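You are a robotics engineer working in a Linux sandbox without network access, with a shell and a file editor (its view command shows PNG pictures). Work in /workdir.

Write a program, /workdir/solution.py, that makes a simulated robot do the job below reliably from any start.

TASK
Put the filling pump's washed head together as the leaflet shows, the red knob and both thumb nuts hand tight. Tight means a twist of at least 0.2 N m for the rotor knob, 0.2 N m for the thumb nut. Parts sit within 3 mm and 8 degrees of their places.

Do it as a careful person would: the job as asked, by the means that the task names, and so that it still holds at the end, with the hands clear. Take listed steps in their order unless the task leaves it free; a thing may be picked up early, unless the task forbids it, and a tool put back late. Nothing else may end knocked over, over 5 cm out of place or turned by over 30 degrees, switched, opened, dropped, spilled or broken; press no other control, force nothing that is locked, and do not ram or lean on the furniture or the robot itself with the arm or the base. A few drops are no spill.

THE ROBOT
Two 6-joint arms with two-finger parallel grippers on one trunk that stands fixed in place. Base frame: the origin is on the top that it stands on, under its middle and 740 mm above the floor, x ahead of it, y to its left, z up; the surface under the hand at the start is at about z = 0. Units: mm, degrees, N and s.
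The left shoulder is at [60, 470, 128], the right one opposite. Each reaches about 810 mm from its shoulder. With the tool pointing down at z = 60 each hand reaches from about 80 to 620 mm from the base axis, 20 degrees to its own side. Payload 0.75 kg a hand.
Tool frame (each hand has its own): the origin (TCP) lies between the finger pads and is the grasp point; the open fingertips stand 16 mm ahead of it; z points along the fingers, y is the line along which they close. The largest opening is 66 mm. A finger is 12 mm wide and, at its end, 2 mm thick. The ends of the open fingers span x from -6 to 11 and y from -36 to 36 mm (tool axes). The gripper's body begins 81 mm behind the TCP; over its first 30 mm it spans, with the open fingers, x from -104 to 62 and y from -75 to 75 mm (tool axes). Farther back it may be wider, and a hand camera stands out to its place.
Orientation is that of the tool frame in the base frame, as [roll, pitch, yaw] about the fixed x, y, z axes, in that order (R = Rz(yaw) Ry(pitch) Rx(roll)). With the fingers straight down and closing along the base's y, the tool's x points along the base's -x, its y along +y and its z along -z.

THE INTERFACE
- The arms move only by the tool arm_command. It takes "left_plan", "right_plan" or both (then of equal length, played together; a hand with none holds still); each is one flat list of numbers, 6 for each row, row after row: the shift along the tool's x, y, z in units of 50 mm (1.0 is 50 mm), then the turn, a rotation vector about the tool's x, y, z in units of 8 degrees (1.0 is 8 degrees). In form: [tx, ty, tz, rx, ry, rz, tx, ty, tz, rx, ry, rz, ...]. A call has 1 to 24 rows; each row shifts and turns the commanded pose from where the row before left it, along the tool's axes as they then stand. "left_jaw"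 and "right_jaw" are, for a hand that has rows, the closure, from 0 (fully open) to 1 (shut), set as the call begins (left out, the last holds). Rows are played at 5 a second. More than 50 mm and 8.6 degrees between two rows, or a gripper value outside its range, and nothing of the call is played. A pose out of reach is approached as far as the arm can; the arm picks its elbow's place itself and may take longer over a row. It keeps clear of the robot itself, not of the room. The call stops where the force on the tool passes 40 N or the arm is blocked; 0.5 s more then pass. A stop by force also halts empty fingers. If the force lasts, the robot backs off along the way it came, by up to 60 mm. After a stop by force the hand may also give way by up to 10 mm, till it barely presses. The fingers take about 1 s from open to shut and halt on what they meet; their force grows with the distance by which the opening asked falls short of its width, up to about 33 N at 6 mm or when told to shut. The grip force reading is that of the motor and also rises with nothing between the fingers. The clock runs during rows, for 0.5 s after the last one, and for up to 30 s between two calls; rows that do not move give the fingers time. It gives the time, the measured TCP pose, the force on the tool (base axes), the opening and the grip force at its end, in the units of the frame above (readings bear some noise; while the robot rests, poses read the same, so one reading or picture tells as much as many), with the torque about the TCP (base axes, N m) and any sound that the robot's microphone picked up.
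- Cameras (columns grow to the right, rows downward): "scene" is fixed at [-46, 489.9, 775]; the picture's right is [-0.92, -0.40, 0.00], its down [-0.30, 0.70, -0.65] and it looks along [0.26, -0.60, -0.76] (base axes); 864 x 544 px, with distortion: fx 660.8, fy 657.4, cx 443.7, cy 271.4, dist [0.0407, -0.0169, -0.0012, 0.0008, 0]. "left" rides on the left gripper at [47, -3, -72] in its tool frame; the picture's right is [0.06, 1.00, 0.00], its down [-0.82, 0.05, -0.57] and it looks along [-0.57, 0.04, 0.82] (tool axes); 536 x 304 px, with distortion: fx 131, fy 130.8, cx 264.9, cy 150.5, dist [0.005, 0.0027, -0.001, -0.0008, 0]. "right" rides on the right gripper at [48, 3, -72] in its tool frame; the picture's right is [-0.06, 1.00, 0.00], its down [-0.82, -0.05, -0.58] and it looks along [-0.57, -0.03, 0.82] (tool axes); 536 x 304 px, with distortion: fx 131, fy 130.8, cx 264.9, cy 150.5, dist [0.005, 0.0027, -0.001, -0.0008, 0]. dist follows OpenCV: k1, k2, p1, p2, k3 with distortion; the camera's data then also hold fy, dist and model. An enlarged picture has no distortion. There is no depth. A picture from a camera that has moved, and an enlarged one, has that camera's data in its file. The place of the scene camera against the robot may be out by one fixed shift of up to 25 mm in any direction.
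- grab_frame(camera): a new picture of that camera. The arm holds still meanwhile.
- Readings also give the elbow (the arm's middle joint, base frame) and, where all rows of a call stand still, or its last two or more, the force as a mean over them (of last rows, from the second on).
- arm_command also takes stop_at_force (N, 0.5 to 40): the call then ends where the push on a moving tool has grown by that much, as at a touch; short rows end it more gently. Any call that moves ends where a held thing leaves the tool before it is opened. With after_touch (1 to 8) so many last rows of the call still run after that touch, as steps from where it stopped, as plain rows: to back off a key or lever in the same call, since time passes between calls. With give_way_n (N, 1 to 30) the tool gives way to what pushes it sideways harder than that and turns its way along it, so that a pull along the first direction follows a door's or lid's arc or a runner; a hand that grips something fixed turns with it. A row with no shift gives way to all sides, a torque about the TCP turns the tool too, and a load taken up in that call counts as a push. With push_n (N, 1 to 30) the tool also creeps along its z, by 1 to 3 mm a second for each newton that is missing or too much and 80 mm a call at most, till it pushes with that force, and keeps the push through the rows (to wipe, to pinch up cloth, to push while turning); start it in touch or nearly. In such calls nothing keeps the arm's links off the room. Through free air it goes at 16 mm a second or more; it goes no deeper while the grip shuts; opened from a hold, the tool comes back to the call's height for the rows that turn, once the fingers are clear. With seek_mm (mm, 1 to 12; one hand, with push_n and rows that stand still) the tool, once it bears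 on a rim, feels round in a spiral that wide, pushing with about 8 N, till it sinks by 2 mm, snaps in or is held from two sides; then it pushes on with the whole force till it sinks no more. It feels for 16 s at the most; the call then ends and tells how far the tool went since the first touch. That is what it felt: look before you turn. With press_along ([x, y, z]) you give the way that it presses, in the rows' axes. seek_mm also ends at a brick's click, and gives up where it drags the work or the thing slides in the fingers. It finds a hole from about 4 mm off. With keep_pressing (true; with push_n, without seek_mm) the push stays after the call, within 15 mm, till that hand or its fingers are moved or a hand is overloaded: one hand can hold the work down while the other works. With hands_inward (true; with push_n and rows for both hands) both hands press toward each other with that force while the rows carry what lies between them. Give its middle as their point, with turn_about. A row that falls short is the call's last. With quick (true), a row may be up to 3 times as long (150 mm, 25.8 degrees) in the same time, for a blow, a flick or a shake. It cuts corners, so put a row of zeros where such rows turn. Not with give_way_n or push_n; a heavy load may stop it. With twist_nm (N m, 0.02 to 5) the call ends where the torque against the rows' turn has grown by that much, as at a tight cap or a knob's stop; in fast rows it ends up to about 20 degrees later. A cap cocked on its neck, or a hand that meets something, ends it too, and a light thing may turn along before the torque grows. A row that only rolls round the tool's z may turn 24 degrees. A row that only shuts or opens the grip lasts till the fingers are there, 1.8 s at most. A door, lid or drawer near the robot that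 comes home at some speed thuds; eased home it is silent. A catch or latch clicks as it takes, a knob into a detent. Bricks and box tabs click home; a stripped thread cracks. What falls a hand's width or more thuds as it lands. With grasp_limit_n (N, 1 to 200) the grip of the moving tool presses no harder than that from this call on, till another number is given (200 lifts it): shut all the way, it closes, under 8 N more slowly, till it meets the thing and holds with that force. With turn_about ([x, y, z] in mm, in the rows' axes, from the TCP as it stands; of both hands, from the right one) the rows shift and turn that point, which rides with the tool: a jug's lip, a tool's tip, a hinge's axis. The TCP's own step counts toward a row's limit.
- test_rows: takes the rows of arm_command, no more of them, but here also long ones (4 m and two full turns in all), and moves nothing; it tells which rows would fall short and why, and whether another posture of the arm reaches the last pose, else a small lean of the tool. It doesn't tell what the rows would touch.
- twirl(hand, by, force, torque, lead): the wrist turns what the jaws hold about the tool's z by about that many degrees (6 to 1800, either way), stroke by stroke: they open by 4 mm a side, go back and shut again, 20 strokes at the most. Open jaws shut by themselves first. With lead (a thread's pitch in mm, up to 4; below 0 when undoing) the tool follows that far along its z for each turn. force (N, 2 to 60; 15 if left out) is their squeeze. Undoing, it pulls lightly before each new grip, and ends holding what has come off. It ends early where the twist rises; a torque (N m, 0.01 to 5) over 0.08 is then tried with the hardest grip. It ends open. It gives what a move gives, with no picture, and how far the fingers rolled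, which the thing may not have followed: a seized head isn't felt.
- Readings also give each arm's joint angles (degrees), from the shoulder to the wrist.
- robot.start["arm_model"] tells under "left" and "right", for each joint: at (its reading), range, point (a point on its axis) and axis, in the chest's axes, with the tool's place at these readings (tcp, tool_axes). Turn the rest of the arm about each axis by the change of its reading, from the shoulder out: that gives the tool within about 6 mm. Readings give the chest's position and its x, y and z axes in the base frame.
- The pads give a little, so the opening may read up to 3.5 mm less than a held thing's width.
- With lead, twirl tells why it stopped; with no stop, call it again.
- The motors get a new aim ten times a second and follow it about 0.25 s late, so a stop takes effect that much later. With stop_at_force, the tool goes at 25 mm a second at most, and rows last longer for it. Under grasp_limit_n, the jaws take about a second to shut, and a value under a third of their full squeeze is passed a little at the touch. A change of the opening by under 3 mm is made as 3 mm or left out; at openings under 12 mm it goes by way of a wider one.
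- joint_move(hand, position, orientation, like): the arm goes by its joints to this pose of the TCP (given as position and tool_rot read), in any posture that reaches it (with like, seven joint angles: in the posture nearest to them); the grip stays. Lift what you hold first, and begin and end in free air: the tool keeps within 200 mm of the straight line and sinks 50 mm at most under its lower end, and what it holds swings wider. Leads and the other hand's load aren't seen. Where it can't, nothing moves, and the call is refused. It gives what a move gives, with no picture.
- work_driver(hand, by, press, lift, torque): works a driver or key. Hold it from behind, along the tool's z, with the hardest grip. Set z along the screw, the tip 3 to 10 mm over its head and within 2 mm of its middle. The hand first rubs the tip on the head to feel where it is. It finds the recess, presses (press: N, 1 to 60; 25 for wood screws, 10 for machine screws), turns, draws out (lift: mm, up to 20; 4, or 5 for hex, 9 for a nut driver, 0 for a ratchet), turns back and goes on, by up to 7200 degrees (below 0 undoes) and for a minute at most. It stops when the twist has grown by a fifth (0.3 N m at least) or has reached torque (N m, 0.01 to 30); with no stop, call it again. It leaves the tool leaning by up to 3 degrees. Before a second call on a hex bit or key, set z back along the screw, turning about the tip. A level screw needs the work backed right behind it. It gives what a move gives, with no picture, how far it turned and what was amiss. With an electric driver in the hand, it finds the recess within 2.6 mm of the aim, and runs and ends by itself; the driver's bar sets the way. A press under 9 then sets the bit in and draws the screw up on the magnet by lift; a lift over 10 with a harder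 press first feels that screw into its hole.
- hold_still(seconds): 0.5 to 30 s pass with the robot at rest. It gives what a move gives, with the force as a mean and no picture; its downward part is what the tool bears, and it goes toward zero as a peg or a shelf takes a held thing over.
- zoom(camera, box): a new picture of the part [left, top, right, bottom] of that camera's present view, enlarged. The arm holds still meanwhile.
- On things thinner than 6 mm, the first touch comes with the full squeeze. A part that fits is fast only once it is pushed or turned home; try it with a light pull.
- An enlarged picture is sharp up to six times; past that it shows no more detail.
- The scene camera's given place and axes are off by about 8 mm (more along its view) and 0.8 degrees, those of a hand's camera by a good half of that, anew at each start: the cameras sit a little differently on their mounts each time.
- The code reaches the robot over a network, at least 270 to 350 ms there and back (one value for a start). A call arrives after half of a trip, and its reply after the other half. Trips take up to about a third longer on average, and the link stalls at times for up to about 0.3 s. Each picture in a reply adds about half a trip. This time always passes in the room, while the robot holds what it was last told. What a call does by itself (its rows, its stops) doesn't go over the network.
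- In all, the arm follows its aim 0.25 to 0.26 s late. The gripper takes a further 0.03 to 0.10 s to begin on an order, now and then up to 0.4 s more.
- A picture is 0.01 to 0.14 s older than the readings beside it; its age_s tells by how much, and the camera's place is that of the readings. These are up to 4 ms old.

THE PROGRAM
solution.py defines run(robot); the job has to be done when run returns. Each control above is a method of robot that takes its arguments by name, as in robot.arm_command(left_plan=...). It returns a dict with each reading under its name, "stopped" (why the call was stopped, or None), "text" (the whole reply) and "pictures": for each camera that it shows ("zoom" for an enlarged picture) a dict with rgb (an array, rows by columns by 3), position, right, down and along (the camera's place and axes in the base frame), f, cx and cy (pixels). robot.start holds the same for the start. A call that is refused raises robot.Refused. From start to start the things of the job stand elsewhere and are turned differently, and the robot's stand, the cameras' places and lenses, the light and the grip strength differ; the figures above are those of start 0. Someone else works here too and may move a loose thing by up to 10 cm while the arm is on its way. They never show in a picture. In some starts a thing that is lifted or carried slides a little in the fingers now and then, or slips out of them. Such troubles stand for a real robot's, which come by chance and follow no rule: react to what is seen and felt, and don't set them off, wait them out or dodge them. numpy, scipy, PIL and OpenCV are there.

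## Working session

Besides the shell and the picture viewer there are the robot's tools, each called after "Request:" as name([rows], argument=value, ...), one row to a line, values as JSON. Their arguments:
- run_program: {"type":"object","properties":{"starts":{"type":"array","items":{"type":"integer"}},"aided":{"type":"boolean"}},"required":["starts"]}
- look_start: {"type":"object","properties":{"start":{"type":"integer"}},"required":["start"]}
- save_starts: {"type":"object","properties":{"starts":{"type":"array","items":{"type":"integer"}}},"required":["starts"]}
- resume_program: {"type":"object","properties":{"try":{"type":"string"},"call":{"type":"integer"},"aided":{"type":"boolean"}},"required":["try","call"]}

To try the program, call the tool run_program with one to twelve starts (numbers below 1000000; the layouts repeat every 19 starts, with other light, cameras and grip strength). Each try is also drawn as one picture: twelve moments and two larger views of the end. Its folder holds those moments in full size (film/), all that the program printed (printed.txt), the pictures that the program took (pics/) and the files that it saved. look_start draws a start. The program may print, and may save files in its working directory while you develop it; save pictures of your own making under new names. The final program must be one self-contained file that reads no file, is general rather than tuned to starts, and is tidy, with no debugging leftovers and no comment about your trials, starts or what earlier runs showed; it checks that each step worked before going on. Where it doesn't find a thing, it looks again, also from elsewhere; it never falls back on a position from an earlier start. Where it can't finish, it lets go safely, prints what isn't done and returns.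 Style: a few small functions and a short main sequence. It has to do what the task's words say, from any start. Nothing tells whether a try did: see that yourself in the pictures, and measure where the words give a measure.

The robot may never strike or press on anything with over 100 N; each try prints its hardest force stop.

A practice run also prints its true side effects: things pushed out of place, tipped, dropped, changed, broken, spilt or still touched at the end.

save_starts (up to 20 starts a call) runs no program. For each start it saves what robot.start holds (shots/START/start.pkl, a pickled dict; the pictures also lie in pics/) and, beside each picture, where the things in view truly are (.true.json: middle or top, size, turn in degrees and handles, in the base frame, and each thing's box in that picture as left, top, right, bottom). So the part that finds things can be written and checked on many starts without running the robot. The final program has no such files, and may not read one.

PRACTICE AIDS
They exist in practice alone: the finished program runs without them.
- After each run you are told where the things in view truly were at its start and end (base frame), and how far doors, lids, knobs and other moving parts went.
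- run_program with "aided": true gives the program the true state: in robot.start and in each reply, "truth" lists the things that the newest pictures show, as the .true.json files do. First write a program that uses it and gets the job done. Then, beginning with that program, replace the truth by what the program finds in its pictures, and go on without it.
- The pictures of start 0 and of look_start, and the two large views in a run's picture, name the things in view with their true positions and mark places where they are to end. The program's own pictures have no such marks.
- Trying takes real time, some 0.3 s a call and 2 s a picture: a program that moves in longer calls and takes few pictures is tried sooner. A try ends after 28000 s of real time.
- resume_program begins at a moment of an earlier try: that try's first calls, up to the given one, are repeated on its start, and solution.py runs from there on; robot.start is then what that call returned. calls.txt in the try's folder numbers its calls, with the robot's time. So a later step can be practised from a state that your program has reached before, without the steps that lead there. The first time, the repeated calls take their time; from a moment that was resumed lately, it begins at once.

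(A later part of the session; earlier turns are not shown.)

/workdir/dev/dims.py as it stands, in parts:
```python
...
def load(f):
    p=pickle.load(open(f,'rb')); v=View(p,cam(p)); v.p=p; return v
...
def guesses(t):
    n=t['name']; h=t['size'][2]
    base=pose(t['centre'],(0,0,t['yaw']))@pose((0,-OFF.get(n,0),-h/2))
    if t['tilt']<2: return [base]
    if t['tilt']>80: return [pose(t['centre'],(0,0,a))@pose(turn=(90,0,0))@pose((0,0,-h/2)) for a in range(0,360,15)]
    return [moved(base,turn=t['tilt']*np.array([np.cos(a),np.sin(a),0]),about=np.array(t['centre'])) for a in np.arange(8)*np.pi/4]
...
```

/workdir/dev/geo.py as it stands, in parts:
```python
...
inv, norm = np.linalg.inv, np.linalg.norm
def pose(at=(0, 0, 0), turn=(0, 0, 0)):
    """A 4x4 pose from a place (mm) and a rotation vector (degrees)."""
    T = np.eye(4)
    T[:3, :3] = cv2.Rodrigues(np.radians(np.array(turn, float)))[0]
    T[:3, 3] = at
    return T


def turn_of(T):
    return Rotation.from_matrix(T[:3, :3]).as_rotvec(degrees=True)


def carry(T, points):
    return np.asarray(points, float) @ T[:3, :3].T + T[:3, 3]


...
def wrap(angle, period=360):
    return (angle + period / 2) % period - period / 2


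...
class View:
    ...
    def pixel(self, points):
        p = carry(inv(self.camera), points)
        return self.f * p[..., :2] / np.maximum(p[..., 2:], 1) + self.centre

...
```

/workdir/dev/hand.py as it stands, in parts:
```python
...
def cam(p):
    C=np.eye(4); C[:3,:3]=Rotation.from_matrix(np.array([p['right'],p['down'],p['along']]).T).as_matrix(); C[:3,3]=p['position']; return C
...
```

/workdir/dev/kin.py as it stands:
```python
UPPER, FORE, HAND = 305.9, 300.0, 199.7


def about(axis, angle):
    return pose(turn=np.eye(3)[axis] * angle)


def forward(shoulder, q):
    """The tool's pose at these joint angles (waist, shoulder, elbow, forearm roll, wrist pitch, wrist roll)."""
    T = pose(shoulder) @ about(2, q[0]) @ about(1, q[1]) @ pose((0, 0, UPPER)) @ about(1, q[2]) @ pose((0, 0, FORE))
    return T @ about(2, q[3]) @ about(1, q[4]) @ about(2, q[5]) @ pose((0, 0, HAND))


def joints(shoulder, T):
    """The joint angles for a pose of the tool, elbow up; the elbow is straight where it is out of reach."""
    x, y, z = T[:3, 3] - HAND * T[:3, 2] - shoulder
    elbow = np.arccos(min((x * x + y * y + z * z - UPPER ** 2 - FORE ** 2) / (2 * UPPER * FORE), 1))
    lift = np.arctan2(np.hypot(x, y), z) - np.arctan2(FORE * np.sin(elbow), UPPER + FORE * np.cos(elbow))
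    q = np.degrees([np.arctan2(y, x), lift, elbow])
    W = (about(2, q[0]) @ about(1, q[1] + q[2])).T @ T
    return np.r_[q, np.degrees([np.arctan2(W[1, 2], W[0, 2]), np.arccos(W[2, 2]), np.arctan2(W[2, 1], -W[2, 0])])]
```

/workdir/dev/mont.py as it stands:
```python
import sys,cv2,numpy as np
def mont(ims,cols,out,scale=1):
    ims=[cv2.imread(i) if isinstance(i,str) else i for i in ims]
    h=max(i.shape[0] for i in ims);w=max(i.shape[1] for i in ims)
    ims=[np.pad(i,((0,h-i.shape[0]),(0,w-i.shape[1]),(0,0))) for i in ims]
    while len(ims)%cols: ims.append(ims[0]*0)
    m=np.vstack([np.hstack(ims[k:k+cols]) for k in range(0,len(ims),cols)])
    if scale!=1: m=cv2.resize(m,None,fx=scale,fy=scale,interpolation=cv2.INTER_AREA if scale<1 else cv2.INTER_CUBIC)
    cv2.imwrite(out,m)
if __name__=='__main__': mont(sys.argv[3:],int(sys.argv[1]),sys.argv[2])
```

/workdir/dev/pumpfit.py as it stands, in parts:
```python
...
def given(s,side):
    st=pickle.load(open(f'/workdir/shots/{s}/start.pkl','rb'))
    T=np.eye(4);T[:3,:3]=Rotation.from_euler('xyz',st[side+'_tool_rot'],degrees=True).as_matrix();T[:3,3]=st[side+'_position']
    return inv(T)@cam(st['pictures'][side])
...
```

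View /tmp/m.png

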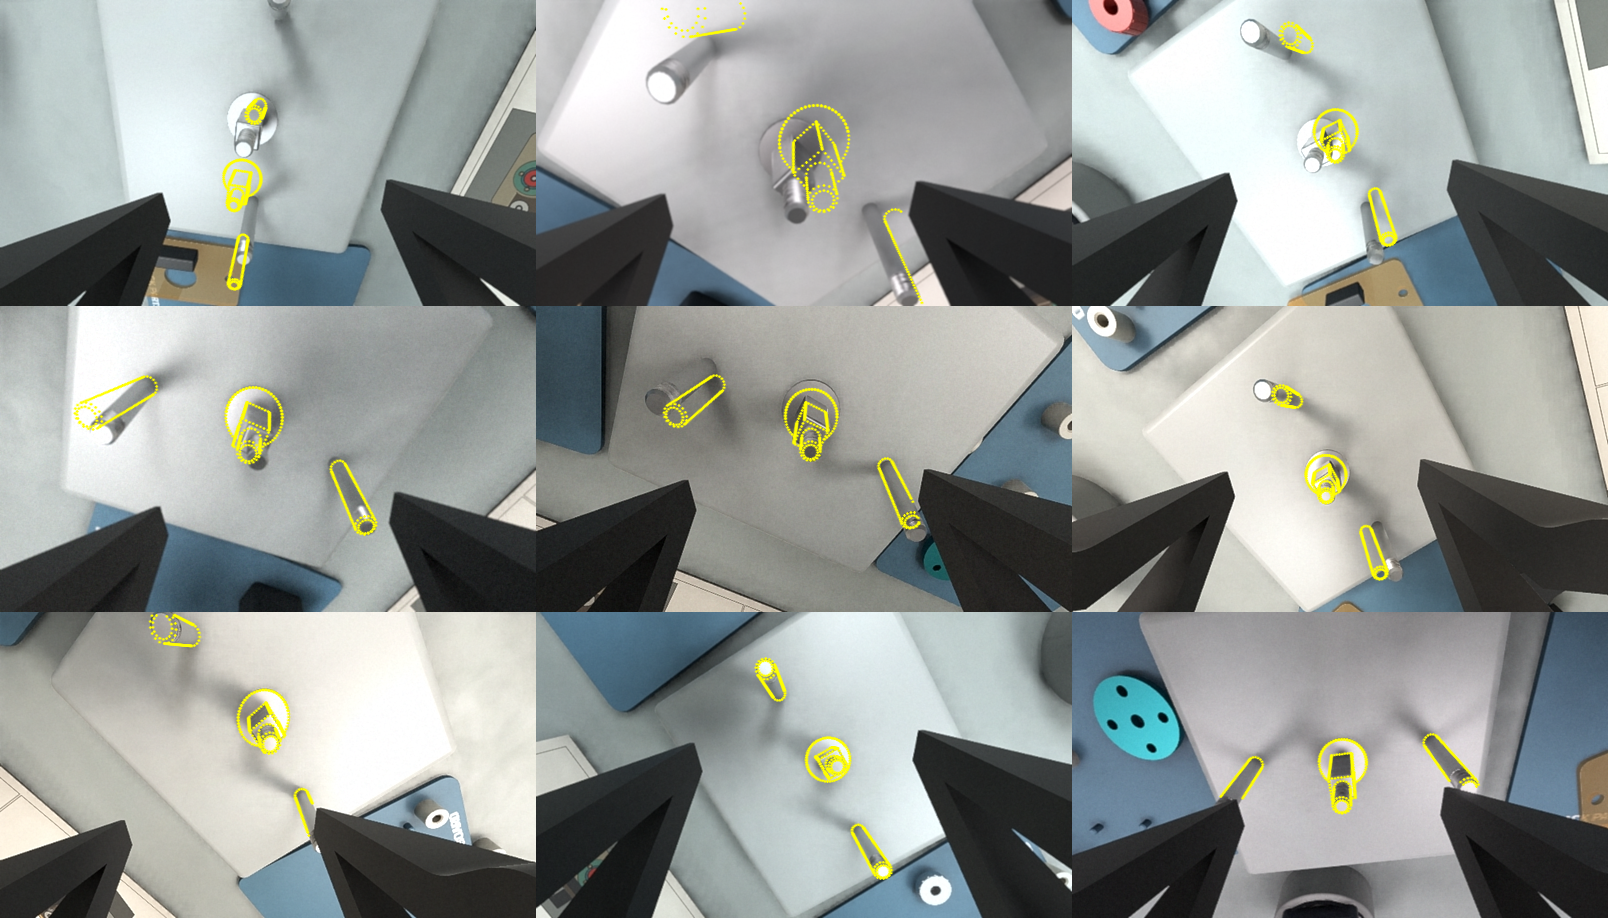

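```bash
cd /workdir/dev; cat > errs.py <<'E'
from dims import *
exec(open('kin.py').read())
np.set_printoptions(suppress=True,linewidth=200,precision=1)
obs=pickle.load(open('/tmp/obs_pump.pkl','rb')); sh=np.array([60,-470,128.])
for s in (3,9):
  print(s)
  for f,X,sc,t,T in obs:
    if f'006_start{s}/' in f and sc>0.58:
        P=guesses(t)[0]; Tt=P@inv(X)@T; q=joints(sh,T)
        print(f.split('/')[-1][:-4].ljust(8),q.round(0),'dq',wrap(joints(sh,Tt)-q),'dp',(Tt-T)[:3,3],'dR',turn_of(Tt@inv(T)))
E
python3 errs.py
```

```text
3
pos00    [67. 30. 57. -0. 92.  7.] dq [-2.8  0.8 -1.5  1.6  1.8 -0.9] dp [14.7 -7.1  1.7] dR [-0.3  1.9 -1.8]
pos01    [67. 30. 61. -0. 89.  7.] dq [-2.8  0.9 -1.7  1.6  1.9 -0.9] dp [14.9 -6.6  1.6] dR [-0.3  1.9 -1.9]
pos02    [67. 30. 64. -0. 85.  7.] dq [-2.7  0.6 -1.2  1.5  1.6 -0.9] dp [14.3 -6.9  1.3] dR [-0.3  1.8 -1.9]
pos03    [67. 30. 66. -0. 83.  7.] dq [-2.7  0.6 -1.2  1.7  1.6 -1. ] dp [14.6 -6.7  1.4] dR [-0.2  1.9 -2. ]
pos04    [67. 30. 65. -0. 85.  7.] dq [-2.6  0.7 -1.4  1.4  1.7 -0.8] dp [14.4 -6.6  1.7] dR [-0.4  1.7 -1.9]
pos05    [67. 30. 61. -0. 88.  7.] dq [-2.8  0.8 -1.4  1.6  1.7 -0.9] dp [14.8 -6.8  1.6] dR [-0.3  1.9 -1.9]
pos06    [64. 32. 61. -0. 86.  5.] dq [-2.5  0.8 -1.5  1.2  1.7 -0.7] dp [14.1 -6.8  1.5] dR [-0.3  1.5 -1.8]
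pos07    [67. 32. 64. -0. 85.  7.] dq [-2.7  0.5 -1.1  1.5  1.4 -0.9] dp [14.5 -6.9  1.3] dR [-0.1  1.7 -1.9]
pos08    [69. 30. 66. -0. 84.  9.] dq [-2.7  0.4 -1.   1.4  1.4 -1. ] dp [14.6 -6.7  1.8] dR [-0.3  1.7 -1.8]
pos09    [67. 30. 65. -0. 84.  7.] dq [-2.8  0.7 -1.4  1.7  1.7 -0.9] dp [14.6 -6.7  1.6] dR [-0.3  2.  -2. ]
pos10    [68. 35. 57. -0. 87.  8.] dq [-2.5  0.5 -1.2  1.3  1.5 -0.7] dp [14.7 -7.   1.8] dR [-0.3  1.5 -1.8]
pos11    [67. 31. 64. -0. 85.  7.] dq [-2.8  0.6 -1.1  1.7  1.4 -1. ] dp [14.7 -7.1  1.2] dR [-0.1  1.9 -2. ]
pos12    [65. 24. 75. -0. 81.  5.] dq [-2.8  0.7 -1.1  1.6  1.4 -1.1] dp [13.9 -6.6  1.1] dR [-0.1  1.8 -2. ]
pos13    [67. 30. 65. -0. 85.  7.] dq [-2.8  0.7 -1.4  1.7  1.7 -1. ] dp [14.6 -6.8  1.6] dR [-0.3  1.9 -1.9]
pos14    [ 66.  51.  34.   3. 120.   7.] dq [-2.4  1.1 -2.5  0.8  2.3 -0.7] dp [15.1 -6.9  4. ] dR [-0.4  1.3 -1.5]
pos15    [68. 16. 89. -4. 51. 10.] dq [-3.   0.5 -0.7  2.6  0.9 -1.9] dp [15.7 -6.7 -1.2] dR [-0.   1.9 -2. ]
pos16    [ 56.  30.  69.  25.  83. -97.] dq [-2.5  1.8 -2.8  1.2  2.7 -0.3] dp [16.3 -3.3  2.4] dR [-0.3  1.9 -1.3]
pos17    [ 77.  34.  63. -24.  90. -71.] dq [-2.9  0.4 -1.2  1.2  0.7 -1.2] dp [17.5 -6.3  1.2] dR [-0.   1.3 -2.2]
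pos18    [  68.   15.   90.   -2.   50. -175.] dq [-2.7  1.3 -2.1  2.1  1.9 -1.4] dp [15.8 -2.6  0.5] dR [-0.4  1.8 -2. ]
roll-37  [ 66.  30.  65.  -0.  85. 104.] dq [-2.3  1.  -1.8  1.4  1.8 -0.6] dp [12.7 -4.2  1.6] dR [-0.3  1.7 -1.7]
roll135  [ 67.  30.  65.  -0.  84. -68.] dq [-2.8  1.1 -1.8  1.3  1.7 -1.1] dp [16.7 -5.3  1.1] dR [-0.3  1.6 -1.7]
roll178  [  67.   30.   66.   -0.   84. -111.] dq [-2.7  1.4 -2.4  1.4  2.  -0.9] dp [16.7 -3.8  1.3] dR [-0.3  1.7 -1.9]
roll221  [  66.   30.   66.   -0.   84. -154.] dq [-2.5  1.6 -2.7  1.2  2.2 -0.8] dp [15.7 -2.6  1.6] dR [-0.4  1.6 -1.8]
roll49   [67. 30. 65. -0. 85. 18.] dq [-2.7  0.5 -1.   1.6  1.4 -0.9] dp [14.  -6.8  1.4] dR [-0.1  1.8 -1.9]
roll6    [66. 30. 65. -0. 85. 61.] dq [-2.4  0.8 -1.4  1.4  1.7 -0.6] dp [13.  -5.6  1.3] dR [-0.3  1.7 -1.9]
roll92   [ 67.  30.  65.  -0.  85. -25.] dq [-2.7  0.8 -1.6  1.2  1.8 -0.9] dp [15.5 -6.4  1.6] dR [-0.4  1.5 -1.8]
9
pos00    [74. 30. 59. -1. 92. 14.] dq [-1.9  0.2 -0.2  2.  -0.8 -1.8] dp [ 8.9  1.  -0.9] dR [ 1.3  1.8 -0.1]
pos01    [74. 30. 62. -1. 89. 14.] dq [-1.9  0.2 -0.1  2.  -0.8 -1.7] dp [ 8.6  1.  -0.8] dR [ 1.3  1.8 -0.3]
pos02    [74. 30. 66. -1. 85. 14.] dq [-1.8  0.1 -0.1  1.9 -0.8 -1.7] dp [ 8.5  0.8 -0.6] dR [ 1.2  1.6 -0.3]
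pos03    [74. 30. 68. -1. 82. 14.] dq [-1.8  0.2 -0.2  1.8 -0.6 -1.6] dp [ 8.3  1.  -0.5] dR [ 1.2  1.5 -0.4]
pos04    [74. 30. 66. -1. 85. 14.] dq [-1.8  0.2 -0.1  1.8 -0.7 -1.7] dp [ 8.4  0.7 -0.9] dR [ 1.2  1.6 -0.3]
pos05    [74. 30. 63. -1. 89. 14.] dq [-1.8  0.2 -0.2  1.9 -0.7 -1.7] dp [ 8.3  1.  -0.9] dR [ 1.2  1.7 -0.2]
pos06    [72. 31. 64. -1. 85. 12.] dq [-1.7  0.2 -0.3  1.6 -0.6 -1.5] dp [ 8.4  0.8 -0.4] dR [ 1.2  1.3 -0.3]
pos07    [74. 31. 66. -1. 85. 14.] dq [-1.8  0.2 -0.1  1.8 -0.7 -1.7] dp [ 8.3  0.8 -0.6] dR [ 1.2  1.5 -0.3]
pos08    [77. 30. 68. -1. 84. 17.] dq [-1.9  0.1 -0.1  1.9 -0.7 -1.8] dp [ 8.5  1.  -0.5] dR [ 1.1  1.7 -0.4]
pos09    [74. 30. 67. -1. 84. 15.] dq [-1.8  0.2 -0.1  1.8 -0.7 -1.7] dp [ 8.4  0.8 -0.7] dR [ 1.2  1.6 -0.3]
pos10    [75. 35. 59. -1. 87. 15.] dq [-1.7  0.2 -0.2  1.7 -0.6 -1.6] dp [ 8.8  1.  -0.5] dR [ 1.1  1.5 -0.3]
pos11    [74. 31. 66. -1. 85. 15.] dq [-1.8  0.2 -0.2  1.8 -0.7 -1.7] dp [ 8.6  1.  -0.8] dR [ 1.2  1.5 -0.3]
pos12    [73. 24. 77. -1. 81. 13.] dq [-1.9  0.3 -0.2  1.9 -0.8 -1.8] dp [ 8.1  1.3 -1. ] dR [ 1.3  1.6 -0.4]
pos13    [74. 30. 66. -1. 85. 14.] dq [-1.8  0.2 -0.1  1.8 -0.7 -1.7] dp [ 8.5  0.9 -0.7] dR [ 1.2  1.6 -0.3]
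pos14    [ 72.  50.  37.   5. 118.  13.] dq [-1.6  0.3 -0.5  1.4 -0.5 -1.5] dp [ 8.8  0.8 -0.8] dR [ 1.4  1.7 -0.2]
pos15    [ 77.  17.  90. -10.  52.  22.] dq [-1.9  0.2 -0.1  2.1 -0.8 -1.9] dp [ 9.3 -0.2 -0.6] dR [ 0.7  1.1 -0.6]
pos16    [ 63.  28.  73.  25.  80. -91.] dq [-1.6  0.5 -0.7  1.6 -0.3 -1.4] dp [9.6 2.5 2.1] dR [ 1.6  0.9 -0.7]
pos17    [ 84.  36.  60. -23.  95. -66.] dq [-1.7  0.   0.2  1.5 -1.1 -1.5] dp [ 8.5 -0.4 -3.7] dR [ 0.4  1.7 -0. ]
pos18    [  75.   16.   90.   -3.   50. -175.] dq [-1.8  0.2 -0.1  2.1 -0.7 -1.9] dp [9.3 0.4 0. ] dR [ 0.9  1.  -0.7]
pos19    [  75.   23.   78.   -2.   70. -175.] dq [-1.8  0.3 -0.3  1.8 -0.6 -1.7] dp [ 8.5  1.1 -0.3] dR [ 0.9  1.3 -0.4]
roll-37  [ 74.  30.  66.  -1.  85. 111.] dq [-1.8  0.3 -0.3  1.8 -0.6 -1.7] dp [ 8.3  1.  -0.8] dR [ 1.1  1.6 -0.3]
roll-80  [ 74.  30.  66.  -1.  85. 154.] dq [-1.7  0.1 -0.1  1.7 -0.8 -1.6] dp [ 8.   1.  -0.4] dR [ 1.3  1.4 -0.2]
roll135  [ 74.  30.  66.  -1.  85. -61.] dq [-1.7  0.3 -0.3  1.6 -0.6 -1.6] dp [ 8.4  1.2 -0.7] dR [ 1.1  1.3 -0.2]
roll178  [  74.   30.   66.   -1.   85. -104.] dq [-1.7  0.3 -0.2  1.6 -0.7 -1.6] dp [ 8.   1.2 -0.9] dR [ 1.1  1.4 -0.3]
roll221  [  74.   31.   66.   -1.   85. -147.] dq [-1.7  0.3 -0.3  1.6 -0.6 -1.5] dp [ 8.2  1.3 -0.7] dR [ 1.1  1.4 -0.3]
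roll49   [74. 30. 66. -1. 85. 26.] dq [-1.8  0.2 -0.1  1.8 -0.8 -1.8] dp [ 8.7  0.9 -0.8] dR [ 1.2  1.5 -0.3]
roll6    [74. 30. 66. -1. 85. 69.] dq [-1.8  0.4 -0.4  1.9 -0.4 -1.8] dp [ 8.3  1.  -0.7] dR [ 1.   1.7 -0.3]
roll92   [ 74.  30.  66.  -1.  85. -17.] dq [-1.7  0.4 -0.6  1.5 -0.3 -1.6] dp [ 8.5  1.3 -0.4] dR [ 0.9  1.3 -0.2]
```

```bash
cd /workdir/dev; cat > errs2.py <<'E'
from dims import *
exec(open('kin.py').read())
np.set_printoptions(suppress=True,linewidth=200,precision=2)
obs=pickle.load(open('/tmp/obs_pump.pkl','rb')); sh=np.array([60,-470,128.])
for d in sorted({o[0].split('/')[-2] for o in obs}):
    O=[(guesses(t)[0]@inv(X)@T,joints(sh,T),carry(inv(T)@X,[0,0,95])) for f,X,sc,t,T in obs if d+'/' in f and sc>0.58]
    def res(x,pr=True):
        r=[]
        for Tt,q,c in O:
            E=inv(forward(sh,q+x[:6])@pose(x[6:9],x[9:12]))@Tt
            r.append(np.r_[(carry(E,c)-c)/.3,turn_of(E)/.2])
        return np.r_[np.ravel(r),x/np.r_[[2]*6,[3]*3,[.6]*3]]
    r=least_squares(res,np.zeros(12),loss='soft_l1'); e=r.fun[:-12].reshape(-1,6)*np.repeat([.3,.2],3)
    print(d,len(O),'dq',r.x[:6],'tool',r.x[6:],'rms',e.std(0))
import pickle
st=pickle.load(open('/workdir/shots/3/start.pkl','rb'))['arm_model']['right']; print(np.cross(np.array(st['tcp'])-st['point'][6],st['axis'][6]))
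E
python3 errs2.py
```

```text
005_start14 6 dq [-0.09  1.05 -1.04 -1.14 -2.07 -0.36] tool [ 1.64  0.54 -0.03 -0.13 -0.18 -0.03] rms [0.08 0.2  0.2  0.06 0.07 0.04]
005_start15 5 dq [ 2.27  0.18  0.26 -3.23  0.7   1.13] tool [ 1.91  0.12 -0.33 -0.12 -0.32  0.09] rms [0.05 0.09 0.2  0.07 0.06 0.09]
005_start18 5 dq [ 1.2  -1.62  1.89 -4.56 -0.66 -2.45] tool [-0.23 -0.92  1.27 -0.29 -0.22 -0.14] rms [0.13 0.15 0.16 0.14 0.08 0.04]
005_start2 6 dq [ 0.08  0.49 -0.71 -0.72 -2.74 -4.37] tool [ 2.39 -0.48  0.3   0.14 -0.09 -0.17] rms [0.09 0.07 0.14 0.1  0.02 0.07]
005_start4 5 dq [-0.38  1.12 -1.56 -1.35 -0.41 -1.62] tool [-0.28 -0.93 -0.69 -0.34 -0.3  -0.12] rms [0.21 0.1  0.13 0.1  0.12 0.05]
005_start8 5 dq [ 1.84  3.31 -1.12 -3.07 -2.81  0.93] tool [  0.36   1.1  -22.4    0.18  -0.32   0.08] rms [0.4  0.24 0.5  0.14 0.52 0.15]
006_start14 27 dq [-0.1   1.01 -0.88 -1.11 -2.27 -0.31] tool [ 1.56  0.51 -0.5  -0.21 -0.18 -0.03] rms [0.37 0.16 0.49 0.11 0.09 0.13]
006_start3 26 dq [-2.48  1.06 -1.6   1.32  1.5  -0.61] tool [ 1.88 -1.06 -1.54 -0.14  0.   -0.05] rms [0.59 0.44 0.59 0.36 0.09 0.08]
006_start9 28 dq [-1.73  0.19 -0.18  1.73 -0.71 -1.5 ] tool [-0.04 -0.24  0.15 -0.05  0.06 -0.11] rms [0.25 0.17 0.22 0.17 0.08 0.04]
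[ 0.01 -0.01  0.  ]
```

```bash
cd /workdir/dev; python3 - <<'E'
from pumpfit import *
np.set_printoptions(suppress=True,linewidth=200,precision=2)
for d in sorted(glob.glob('/workdir/runs/00[56]*')):
    s=int(d.split('start')[1]); G=given(s,'right'); o=[]
    for f in sorted(glob.glob(d+'/p[uo][ms]*.pkl'))[:4]+[d+'/fr_open.pkl']:
        p=pickle.load(open(f,'rb')); D_=inv(p['T'])@cam(p)@inv(G); o.append(D_[:3,3])
    print(d[-11:],G[:3,3],*o, p['f'])
E
```

```text
005_start14 [ 48.38   3.09 -71.12] [ 0.19 -0.24  0.55] [ 0.03 -1.04  0.83] [-1.52  0.13 -0.43] [-2.15 -0.34  0.23] [ 0.23 -0.12  0.21] 393.5
005_start15 [ 48.85   2.64 -70.79] [-0.17 -0.34 -0.1 ] [-0.8  -1.29  0.19] [-2.11  1.47 -0.21] [-2.67  0.6   0.11] [ 0.42 -0.13  0.09] 393.5
005_start18 [ 46.7    2.16 -70.95] [ 0.2   0.47 -0.13] [-0.3   1.26  0.51] [ 2.33 -0.05 -0.09] [ 2.53  0.77 -0.04] [-0.12  0.39  0.03] 393.5
/005_start2 [ 48.98   2.13 -70.71] [-0.25 -0.33  0.02] [-1.5  -1.02  0.41] [-1.76  2.18 -0.17] [-2.7   0.89 -0.14] [-0.08  0.28 -0.07] 393.5
/005_start4 [ 46.48   2.05 -70.81] [-0.3  -0.22  0.2 ] [-0.66  0.92  1.37] [2.64 0.51 0.12] [ 2.38  1.71 -0.14] [-0.03 -0.46  0.01] 393.5
/005_start8 [ 46.95   3.82 -71.11] [-0.09  0.39  0.27] [ 0.61 -0.02  0.6 ] [ 0.06 -2.02  0.27] [ 1.05 -2.04 -0.25] [-0.28  0.42  0.15] 393.5
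006_start14 [ 48.38   3.09 -71.12] [-1.06  0.83 -1.61] [-1.16  0.67  0.53] [-0.79  0.71  0.38] [-0.58  0.74  0.78] [-1.05  0.89 -0.03] 393.5
/006_start3 [ 48.79   1.78 -70.79] [-0.22  1.6  -1.26] [0.24 1.83 0.39] [-0.19  1.56  0.19] [0.05 1.65 0.45] [-0.05  1.68 -0.27] 393.5
/006_start9 [ 46.67   2.86 -71.04] [ 0.42 -0.56 -0.73] [ 0.25 -0.96  0.35] [ 0.32 -0.67  0.49] [ 0.7  -1.1   0.72] [ 0.5  -0.71  0.05] 393.5
```

```bash
cd /workdir/dev
python3 - <<'E'
from dims import *
exec(open('kin.py').read())
np.set_printoptions(suppress=True,linewidth=200,precision=3)
sh=np.array([60,-470,128.])
def jac(q):
    T=forward(sh,q); return np.array([np.r_[(forward(sh,q+d)-T)[:3,3]/1000,np.radians(turn_of(forward(sh,q+d)@inv(T)))]/np.radians(.01) for d in np.eye(6)*.01])
for s in (3,9,14):
  o=pickle.load(open(f'../runs/006_start{s}/out.pkl','rb'))
  for k in '01':
    sel=[x for x in o if x[0].endswith(k)]
    d=np.array([x[2]-x[3] for x in sel]); tau=np.array([jac(x[3])@np.r_[x[5],x[6]] for x in sel])
    f=[np.polyfit(tau[:,j],d[:,j],1) for j in range(6)]
    print(s,k,'deg/Nm',np.array(f)[:,0],'off',np.array(f)[:,1],'res',np.array([np.std(np.polyval(f[j],tau[:,j])-d[:,j]) for j in range(6)]),'sd',d.std(0))
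  print('tau mean',tau.mean(0),'sd',tau.std(0))
E
```

```text
3 0 deg/Nm [-0.132 -0.011 -0.097 -0.746 -0.092 -3.53 ] off [-0.09  -0.262 -0.198  0.078  0.014 -0.101] res [0.188 0.694 0.344 0.16  0.266 0.212] sd [0.191 0.694 0.441 0.196 0.332 0.225]
3 1 deg/Nm [-0.292  0.003 -0.144 -0.724 -0.129 -1.398] off [-0.025  0.503 -0.48  -0.123  0.345 -0.006] res [0.207 0.445 0.295 0.149 0.229 0.227] sd [0.212 0.445 0.436 0.194 0.294 0.236]
tau mean [-0.038  0.169 -0.355 -0.033 -0.409 -0.004] sd [0.16  0.592 2.233 0.173 1.436 0.047]
9 0 deg/Nm [-0.298  0.019 -0.099 -0.728 -0.096 -2.154] off [-0.127 -0.956 -0.243  0.644 -0.254 -0.105] res [0.162 0.644 0.343 0.178 0.283 0.167] sd [0.177 0.644 0.458 0.223 0.359 0.173]
9 1 deg/Nm [-0.713  0.012 -0.159 -0.701 -0.123 -0.716] off [-0.049 -0.301 -0.235  0.655 -0.081 -0.356] res [0.179 0.41  0.201 0.164 0.257 0.27 ] sd [0.214 0.41  0.456 0.22  0.321 0.273]
tau mean [-0.038  0.154 -0.309 -0.038 -0.353 -0.005] sd [0.163 0.724 2.568 0.21  1.556 0.051]
14 0 deg/Nm [-0.26  -0.037 -0.1   -0.754 -0.097 -3.584] off [-0.16  -0.964 -0.034  0.623 -0.334 -0.065] res [0.144 0.683 0.305 0.169 0.301 0.2  ] sd [0.159 0.684 0.427 0.211 0.369 0.219]
14 1 deg/Nm [-0.467  0.022 -0.149 -0.722 -0.13  -1.837] off [-0.098 -0.214 -0.174  0.668 -0.16  -0.301] res [0.201 0.41  0.195 0.183 0.217 0.255] sd [0.216 0.41  0.407 0.224 0.286 0.268]
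tau mean [-0.011  0.121 -0.369 -0.015 -0.38  -0.006] sd [0.171 0.674 2.404 0.179 1.445 0.044]
```

```bash
cd /workdir/dev; python3 - <<'E'
from dims import *
exec(open('kin.py').read())
np.set_printoptions(suppress=True,linewidth=200,precision=3)
sh=np.array([60,-470,128.]); W=pose((0,0,-HAND))
def jac(q):
    T=forward(sh,q)@W; J=np.array([np.r_[(forward(sh,q+d)@W-T)[:3,3]/1000,np.radians(turn_of(forward(sh,q+d)@W@inv(T)))]/np.radians(.01) for d in np.eye(6)*.01]); J[:3,3:]=0; return J
for s in (3,9,14):
  o=pickle.load(open(f'../runs/006_start{s}/out.pkl','rb'))
  for k in '01':
    sel=[x for x in o if x[0].endswith(k)]
    d=np.array([x[2]-x[3] for x in sel]); tau=np.array([jac(x[3])@np.r_[x[5],x[6]] for x in sel])
    f=[np.polyfit(tau[:,j],d[:,j],1) for j in range(6)]
    print(s,k,'deg/Nm',np.array(f)[:,0],'off',np.array(f)[:,1],'res',np.array([np.std(np.polyval(f[j],tau[:,j])-d[:,j]) for j in range(6)]),'sd',d.std(0))
  print('tau mean',tau.mean(0),'sd',tau.std(0))
E
```

```text
3 0 deg/Nm [-0.106 -0.329 -0.312 -1.617 -0.88  -3.53 ] off [-0.089  0.062 -0.108  0.07   0.072 -0.101] res [0.189 0.268 0.353 0.135 0.256 0.212] sd [0.191 0.694 0.441 0.196 0.332 0.225]
3 1 deg/Nm [-0.358 -0.304 -0.356 -1.456 -0.702 -1.398] off [-0.025  0.679 -0.41  -0.117  0.356 -0.006] res [0.203 0.194 0.279 0.141 0.236 0.227] sd [0.212 0.445 0.436 0.194 0.294 0.236]
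tau mean [-0.032  0.577  0.053 -0.013 -0.06  -0.004] sd [0.168 1.314 0.942 0.092 0.251 0.047]
9 0 deg/Nm [-0.321 -0.31  -0.371 -1.539 -0.98  -2.154] off [-0.127 -0.656 -0.143  0.644 -0.239 -0.105] res [0.158 0.192 0.287 0.149 0.26  0.167] sd [0.177 0.644 0.458 0.223 0.359 0.173]
9 1 deg/Nm [-0.667 -0.287 -0.371 -1.541 -1.041 -0.716] off [-0.049 -0.154 -0.17   0.665 -0.084 -0.356] res [0.173 0.158 0.157 0.137 0.181 0.27 ] sd [0.214 0.41  0.456 0.22  0.321 0.273]
tau mean [-0.041  0.507  0.044 -0.011 -0.045 -0.005] sd [0.188 1.319 1.154 0.112 0.255 0.051]
14 0 deg/Nm [-0.286 -0.338 -0.29  -1.874 -1.187 -3.584] off [-0.158 -0.703  0.032  0.617 -0.277 -0.065] res [0.14  0.21  0.327 0.144 0.253 0.2  ] sd [0.159 0.684 0.427 0.211 0.369 0.219]
14 1 deg/Nm [-0.535 -0.303 -0.337 -2.006 -0.98  -1.837] off [-0.101 -0.06  -0.115  0.667 -0.164 -0.301] res [0.193 0.18  0.177 0.149 0.167 0.255] sd [0.216 0.41  0.407 0.224 0.286 0.268]
tau mean [-0.014  0.501  0.011 -0.006 -0.054 -0.006] sd [0.182 1.216 1.089 0.083 0.237 0.044]
```

```bash
cd /workdir/dev; cat > /tmp/side.py <<'E'
import sys; sys.path.insert(0,'/workdir/dev')
from dims import *
SEC=np.array([[16,-1.4,8.5,0,1.6],[-35,-20,18,5,25],[-50,-25,21,6,42],[-81,-33,25,8,42]])
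ims=[]
for s,n in ((2,0),(2,90),(8,45),(4,135)):
    v=load(f'/workdir/runs/005_start{s}/side{n}.pkl'); T=v.p['T']; g=v.p['gap']/2
    im=(255*np.clip(v.rgb[:,:,::-1]/170.,0,1)**.6).astype(np.uint8).copy()
    def ln(a,b,c): 
        u=v.pixel(carry(T,[a,b])); cv2.line(im,tuple(np.int32(u[0]).tolist()),tuple(np.int32(u[1]).tolist()),c,1,cv2.LINE_AA)
    for k in (1,-1):
        R=[[(x,k*(g+y),z) for x,y in ((x0,y0),(x1,y0),(x1,y1),(x0,y1))] for z,x0,x1,y0,y1 in SEC]
        for i,r in enumerate(R):
            for j in range(4):
                ln(r[j],r[j-1],(0,255,255))
                if i: ln(r[j],R[i-1][j],(0,255,255))
    r=[(-104,-75,-81),(62,-75,-81),(62,75,-81),(-104,75,-81)]
    for j in range(4): ln(r[j],r[j-1],(0,0,255))
    ims.append(im)
mont(ims,2,'/tmp/m.png')
E
python3 /tmp/side.py; python3 - <<'E'
import json,numpy as np
R={'pump rotor':27,'rotor disc':27,'pump roller':9,'rotor knob':13,'thumb nut':13}
for s in range(19):
    th=json.load(open(f'/workdir/shots/{s}/pics/000_scene.true.json'))['things']
    P=[t for t in th if t['name'] in R]; o=[]
    for i,a in enumerate(P):
        for b in P[:i]:
            d=np.hypot(*(np.array(a['centre'])-b['centre'])[:2])-R[a['name']]-R[b['name']]
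            if d<12: o.append(f"{a['name'][6:]}{a['tilt']}-{b['name'][6:]}{b['tilt']}:{d:.0f}")
    p=[t for t in th if t['name']=='filling pump'][0]; a=np.radians(p['yaw']); M=np.array([[np.cos(a),-np.sin(a)],[np.sin(a),np.cos(a)]])
    for t in P:
        q=np.abs((np.array(t['centre'][:2])-p['centre'][:2])@M)-[85,80]; d=np.hypot(*np.maximum(q,0))-R[t['name']]
        if d<30: o.append(f"{t['name'][6:]}{t['tilt']}-PUMP:{d:.0f}")
    L=[t for t in th if 'leaflet' in t['name']]
    if L:
      p=L[0]; a=np.radians(p['yaw']); M=np.array([[np.cos(a),-np.sin(a)],[np.sin(a),np.cos(a)]])
      for t in th:
        if t['name'] in R or t['name'] in('tube track','pump cover'):
            q=np.abs((np.array(t['centre'][:2])-p['centre'][:2])@M)-np.array(p['size'][:2])/2; d=np.hypot(*np.maximum(q,0))
            if d<110: o.append(f"{t['name'][5:]}c-LEAF:{d:.0f}")
    print(s,len(P),*o)
print(L)
E
```

```text
0 9  discc-LEAF:100
1 9
2 9
3 9 knob0-PUMP:28  discc-LEAF:69
4 9 oller90-PUMP:10 rollerc-LEAF:81
5 9 oller90-oller90:4 oller90-PUMP:11  discc-LEAF:75 trackc-LEAF:105
6 9 disc0-PUMP:23
7 9  discc-LEAF:96 trackc-LEAF:105
8 9 oller0-PUMP:25
9 9 disc0-PUMP:27
10 9 oller90-PUMP:7 disc0-PUMP:22 rollerc-LEAF:93  discc-LEAF:84 trackc-LEAF:103
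11 9 rotorc-LEAF:109  discc-LEAF:107 trackc-LEAF:95  nutc-LEAF:86
12 9 rotorc-LEAF:108 trackc-LEAF:59
13 9
14 9
15 9
16 9
17 9 trackc-LEAF:104
18 9  discc-LEAF:99
[{'name': 'filling pump leaflet', 'centre': [501.0, 48.0, 133.0], 'size': [420.0, 193.0, 265.0], 'yaw': -86.0, 'tilt': 0, 'foot_top_z': [0.0, 265.0], 'box': [186, -8, 498, 161]}]
```

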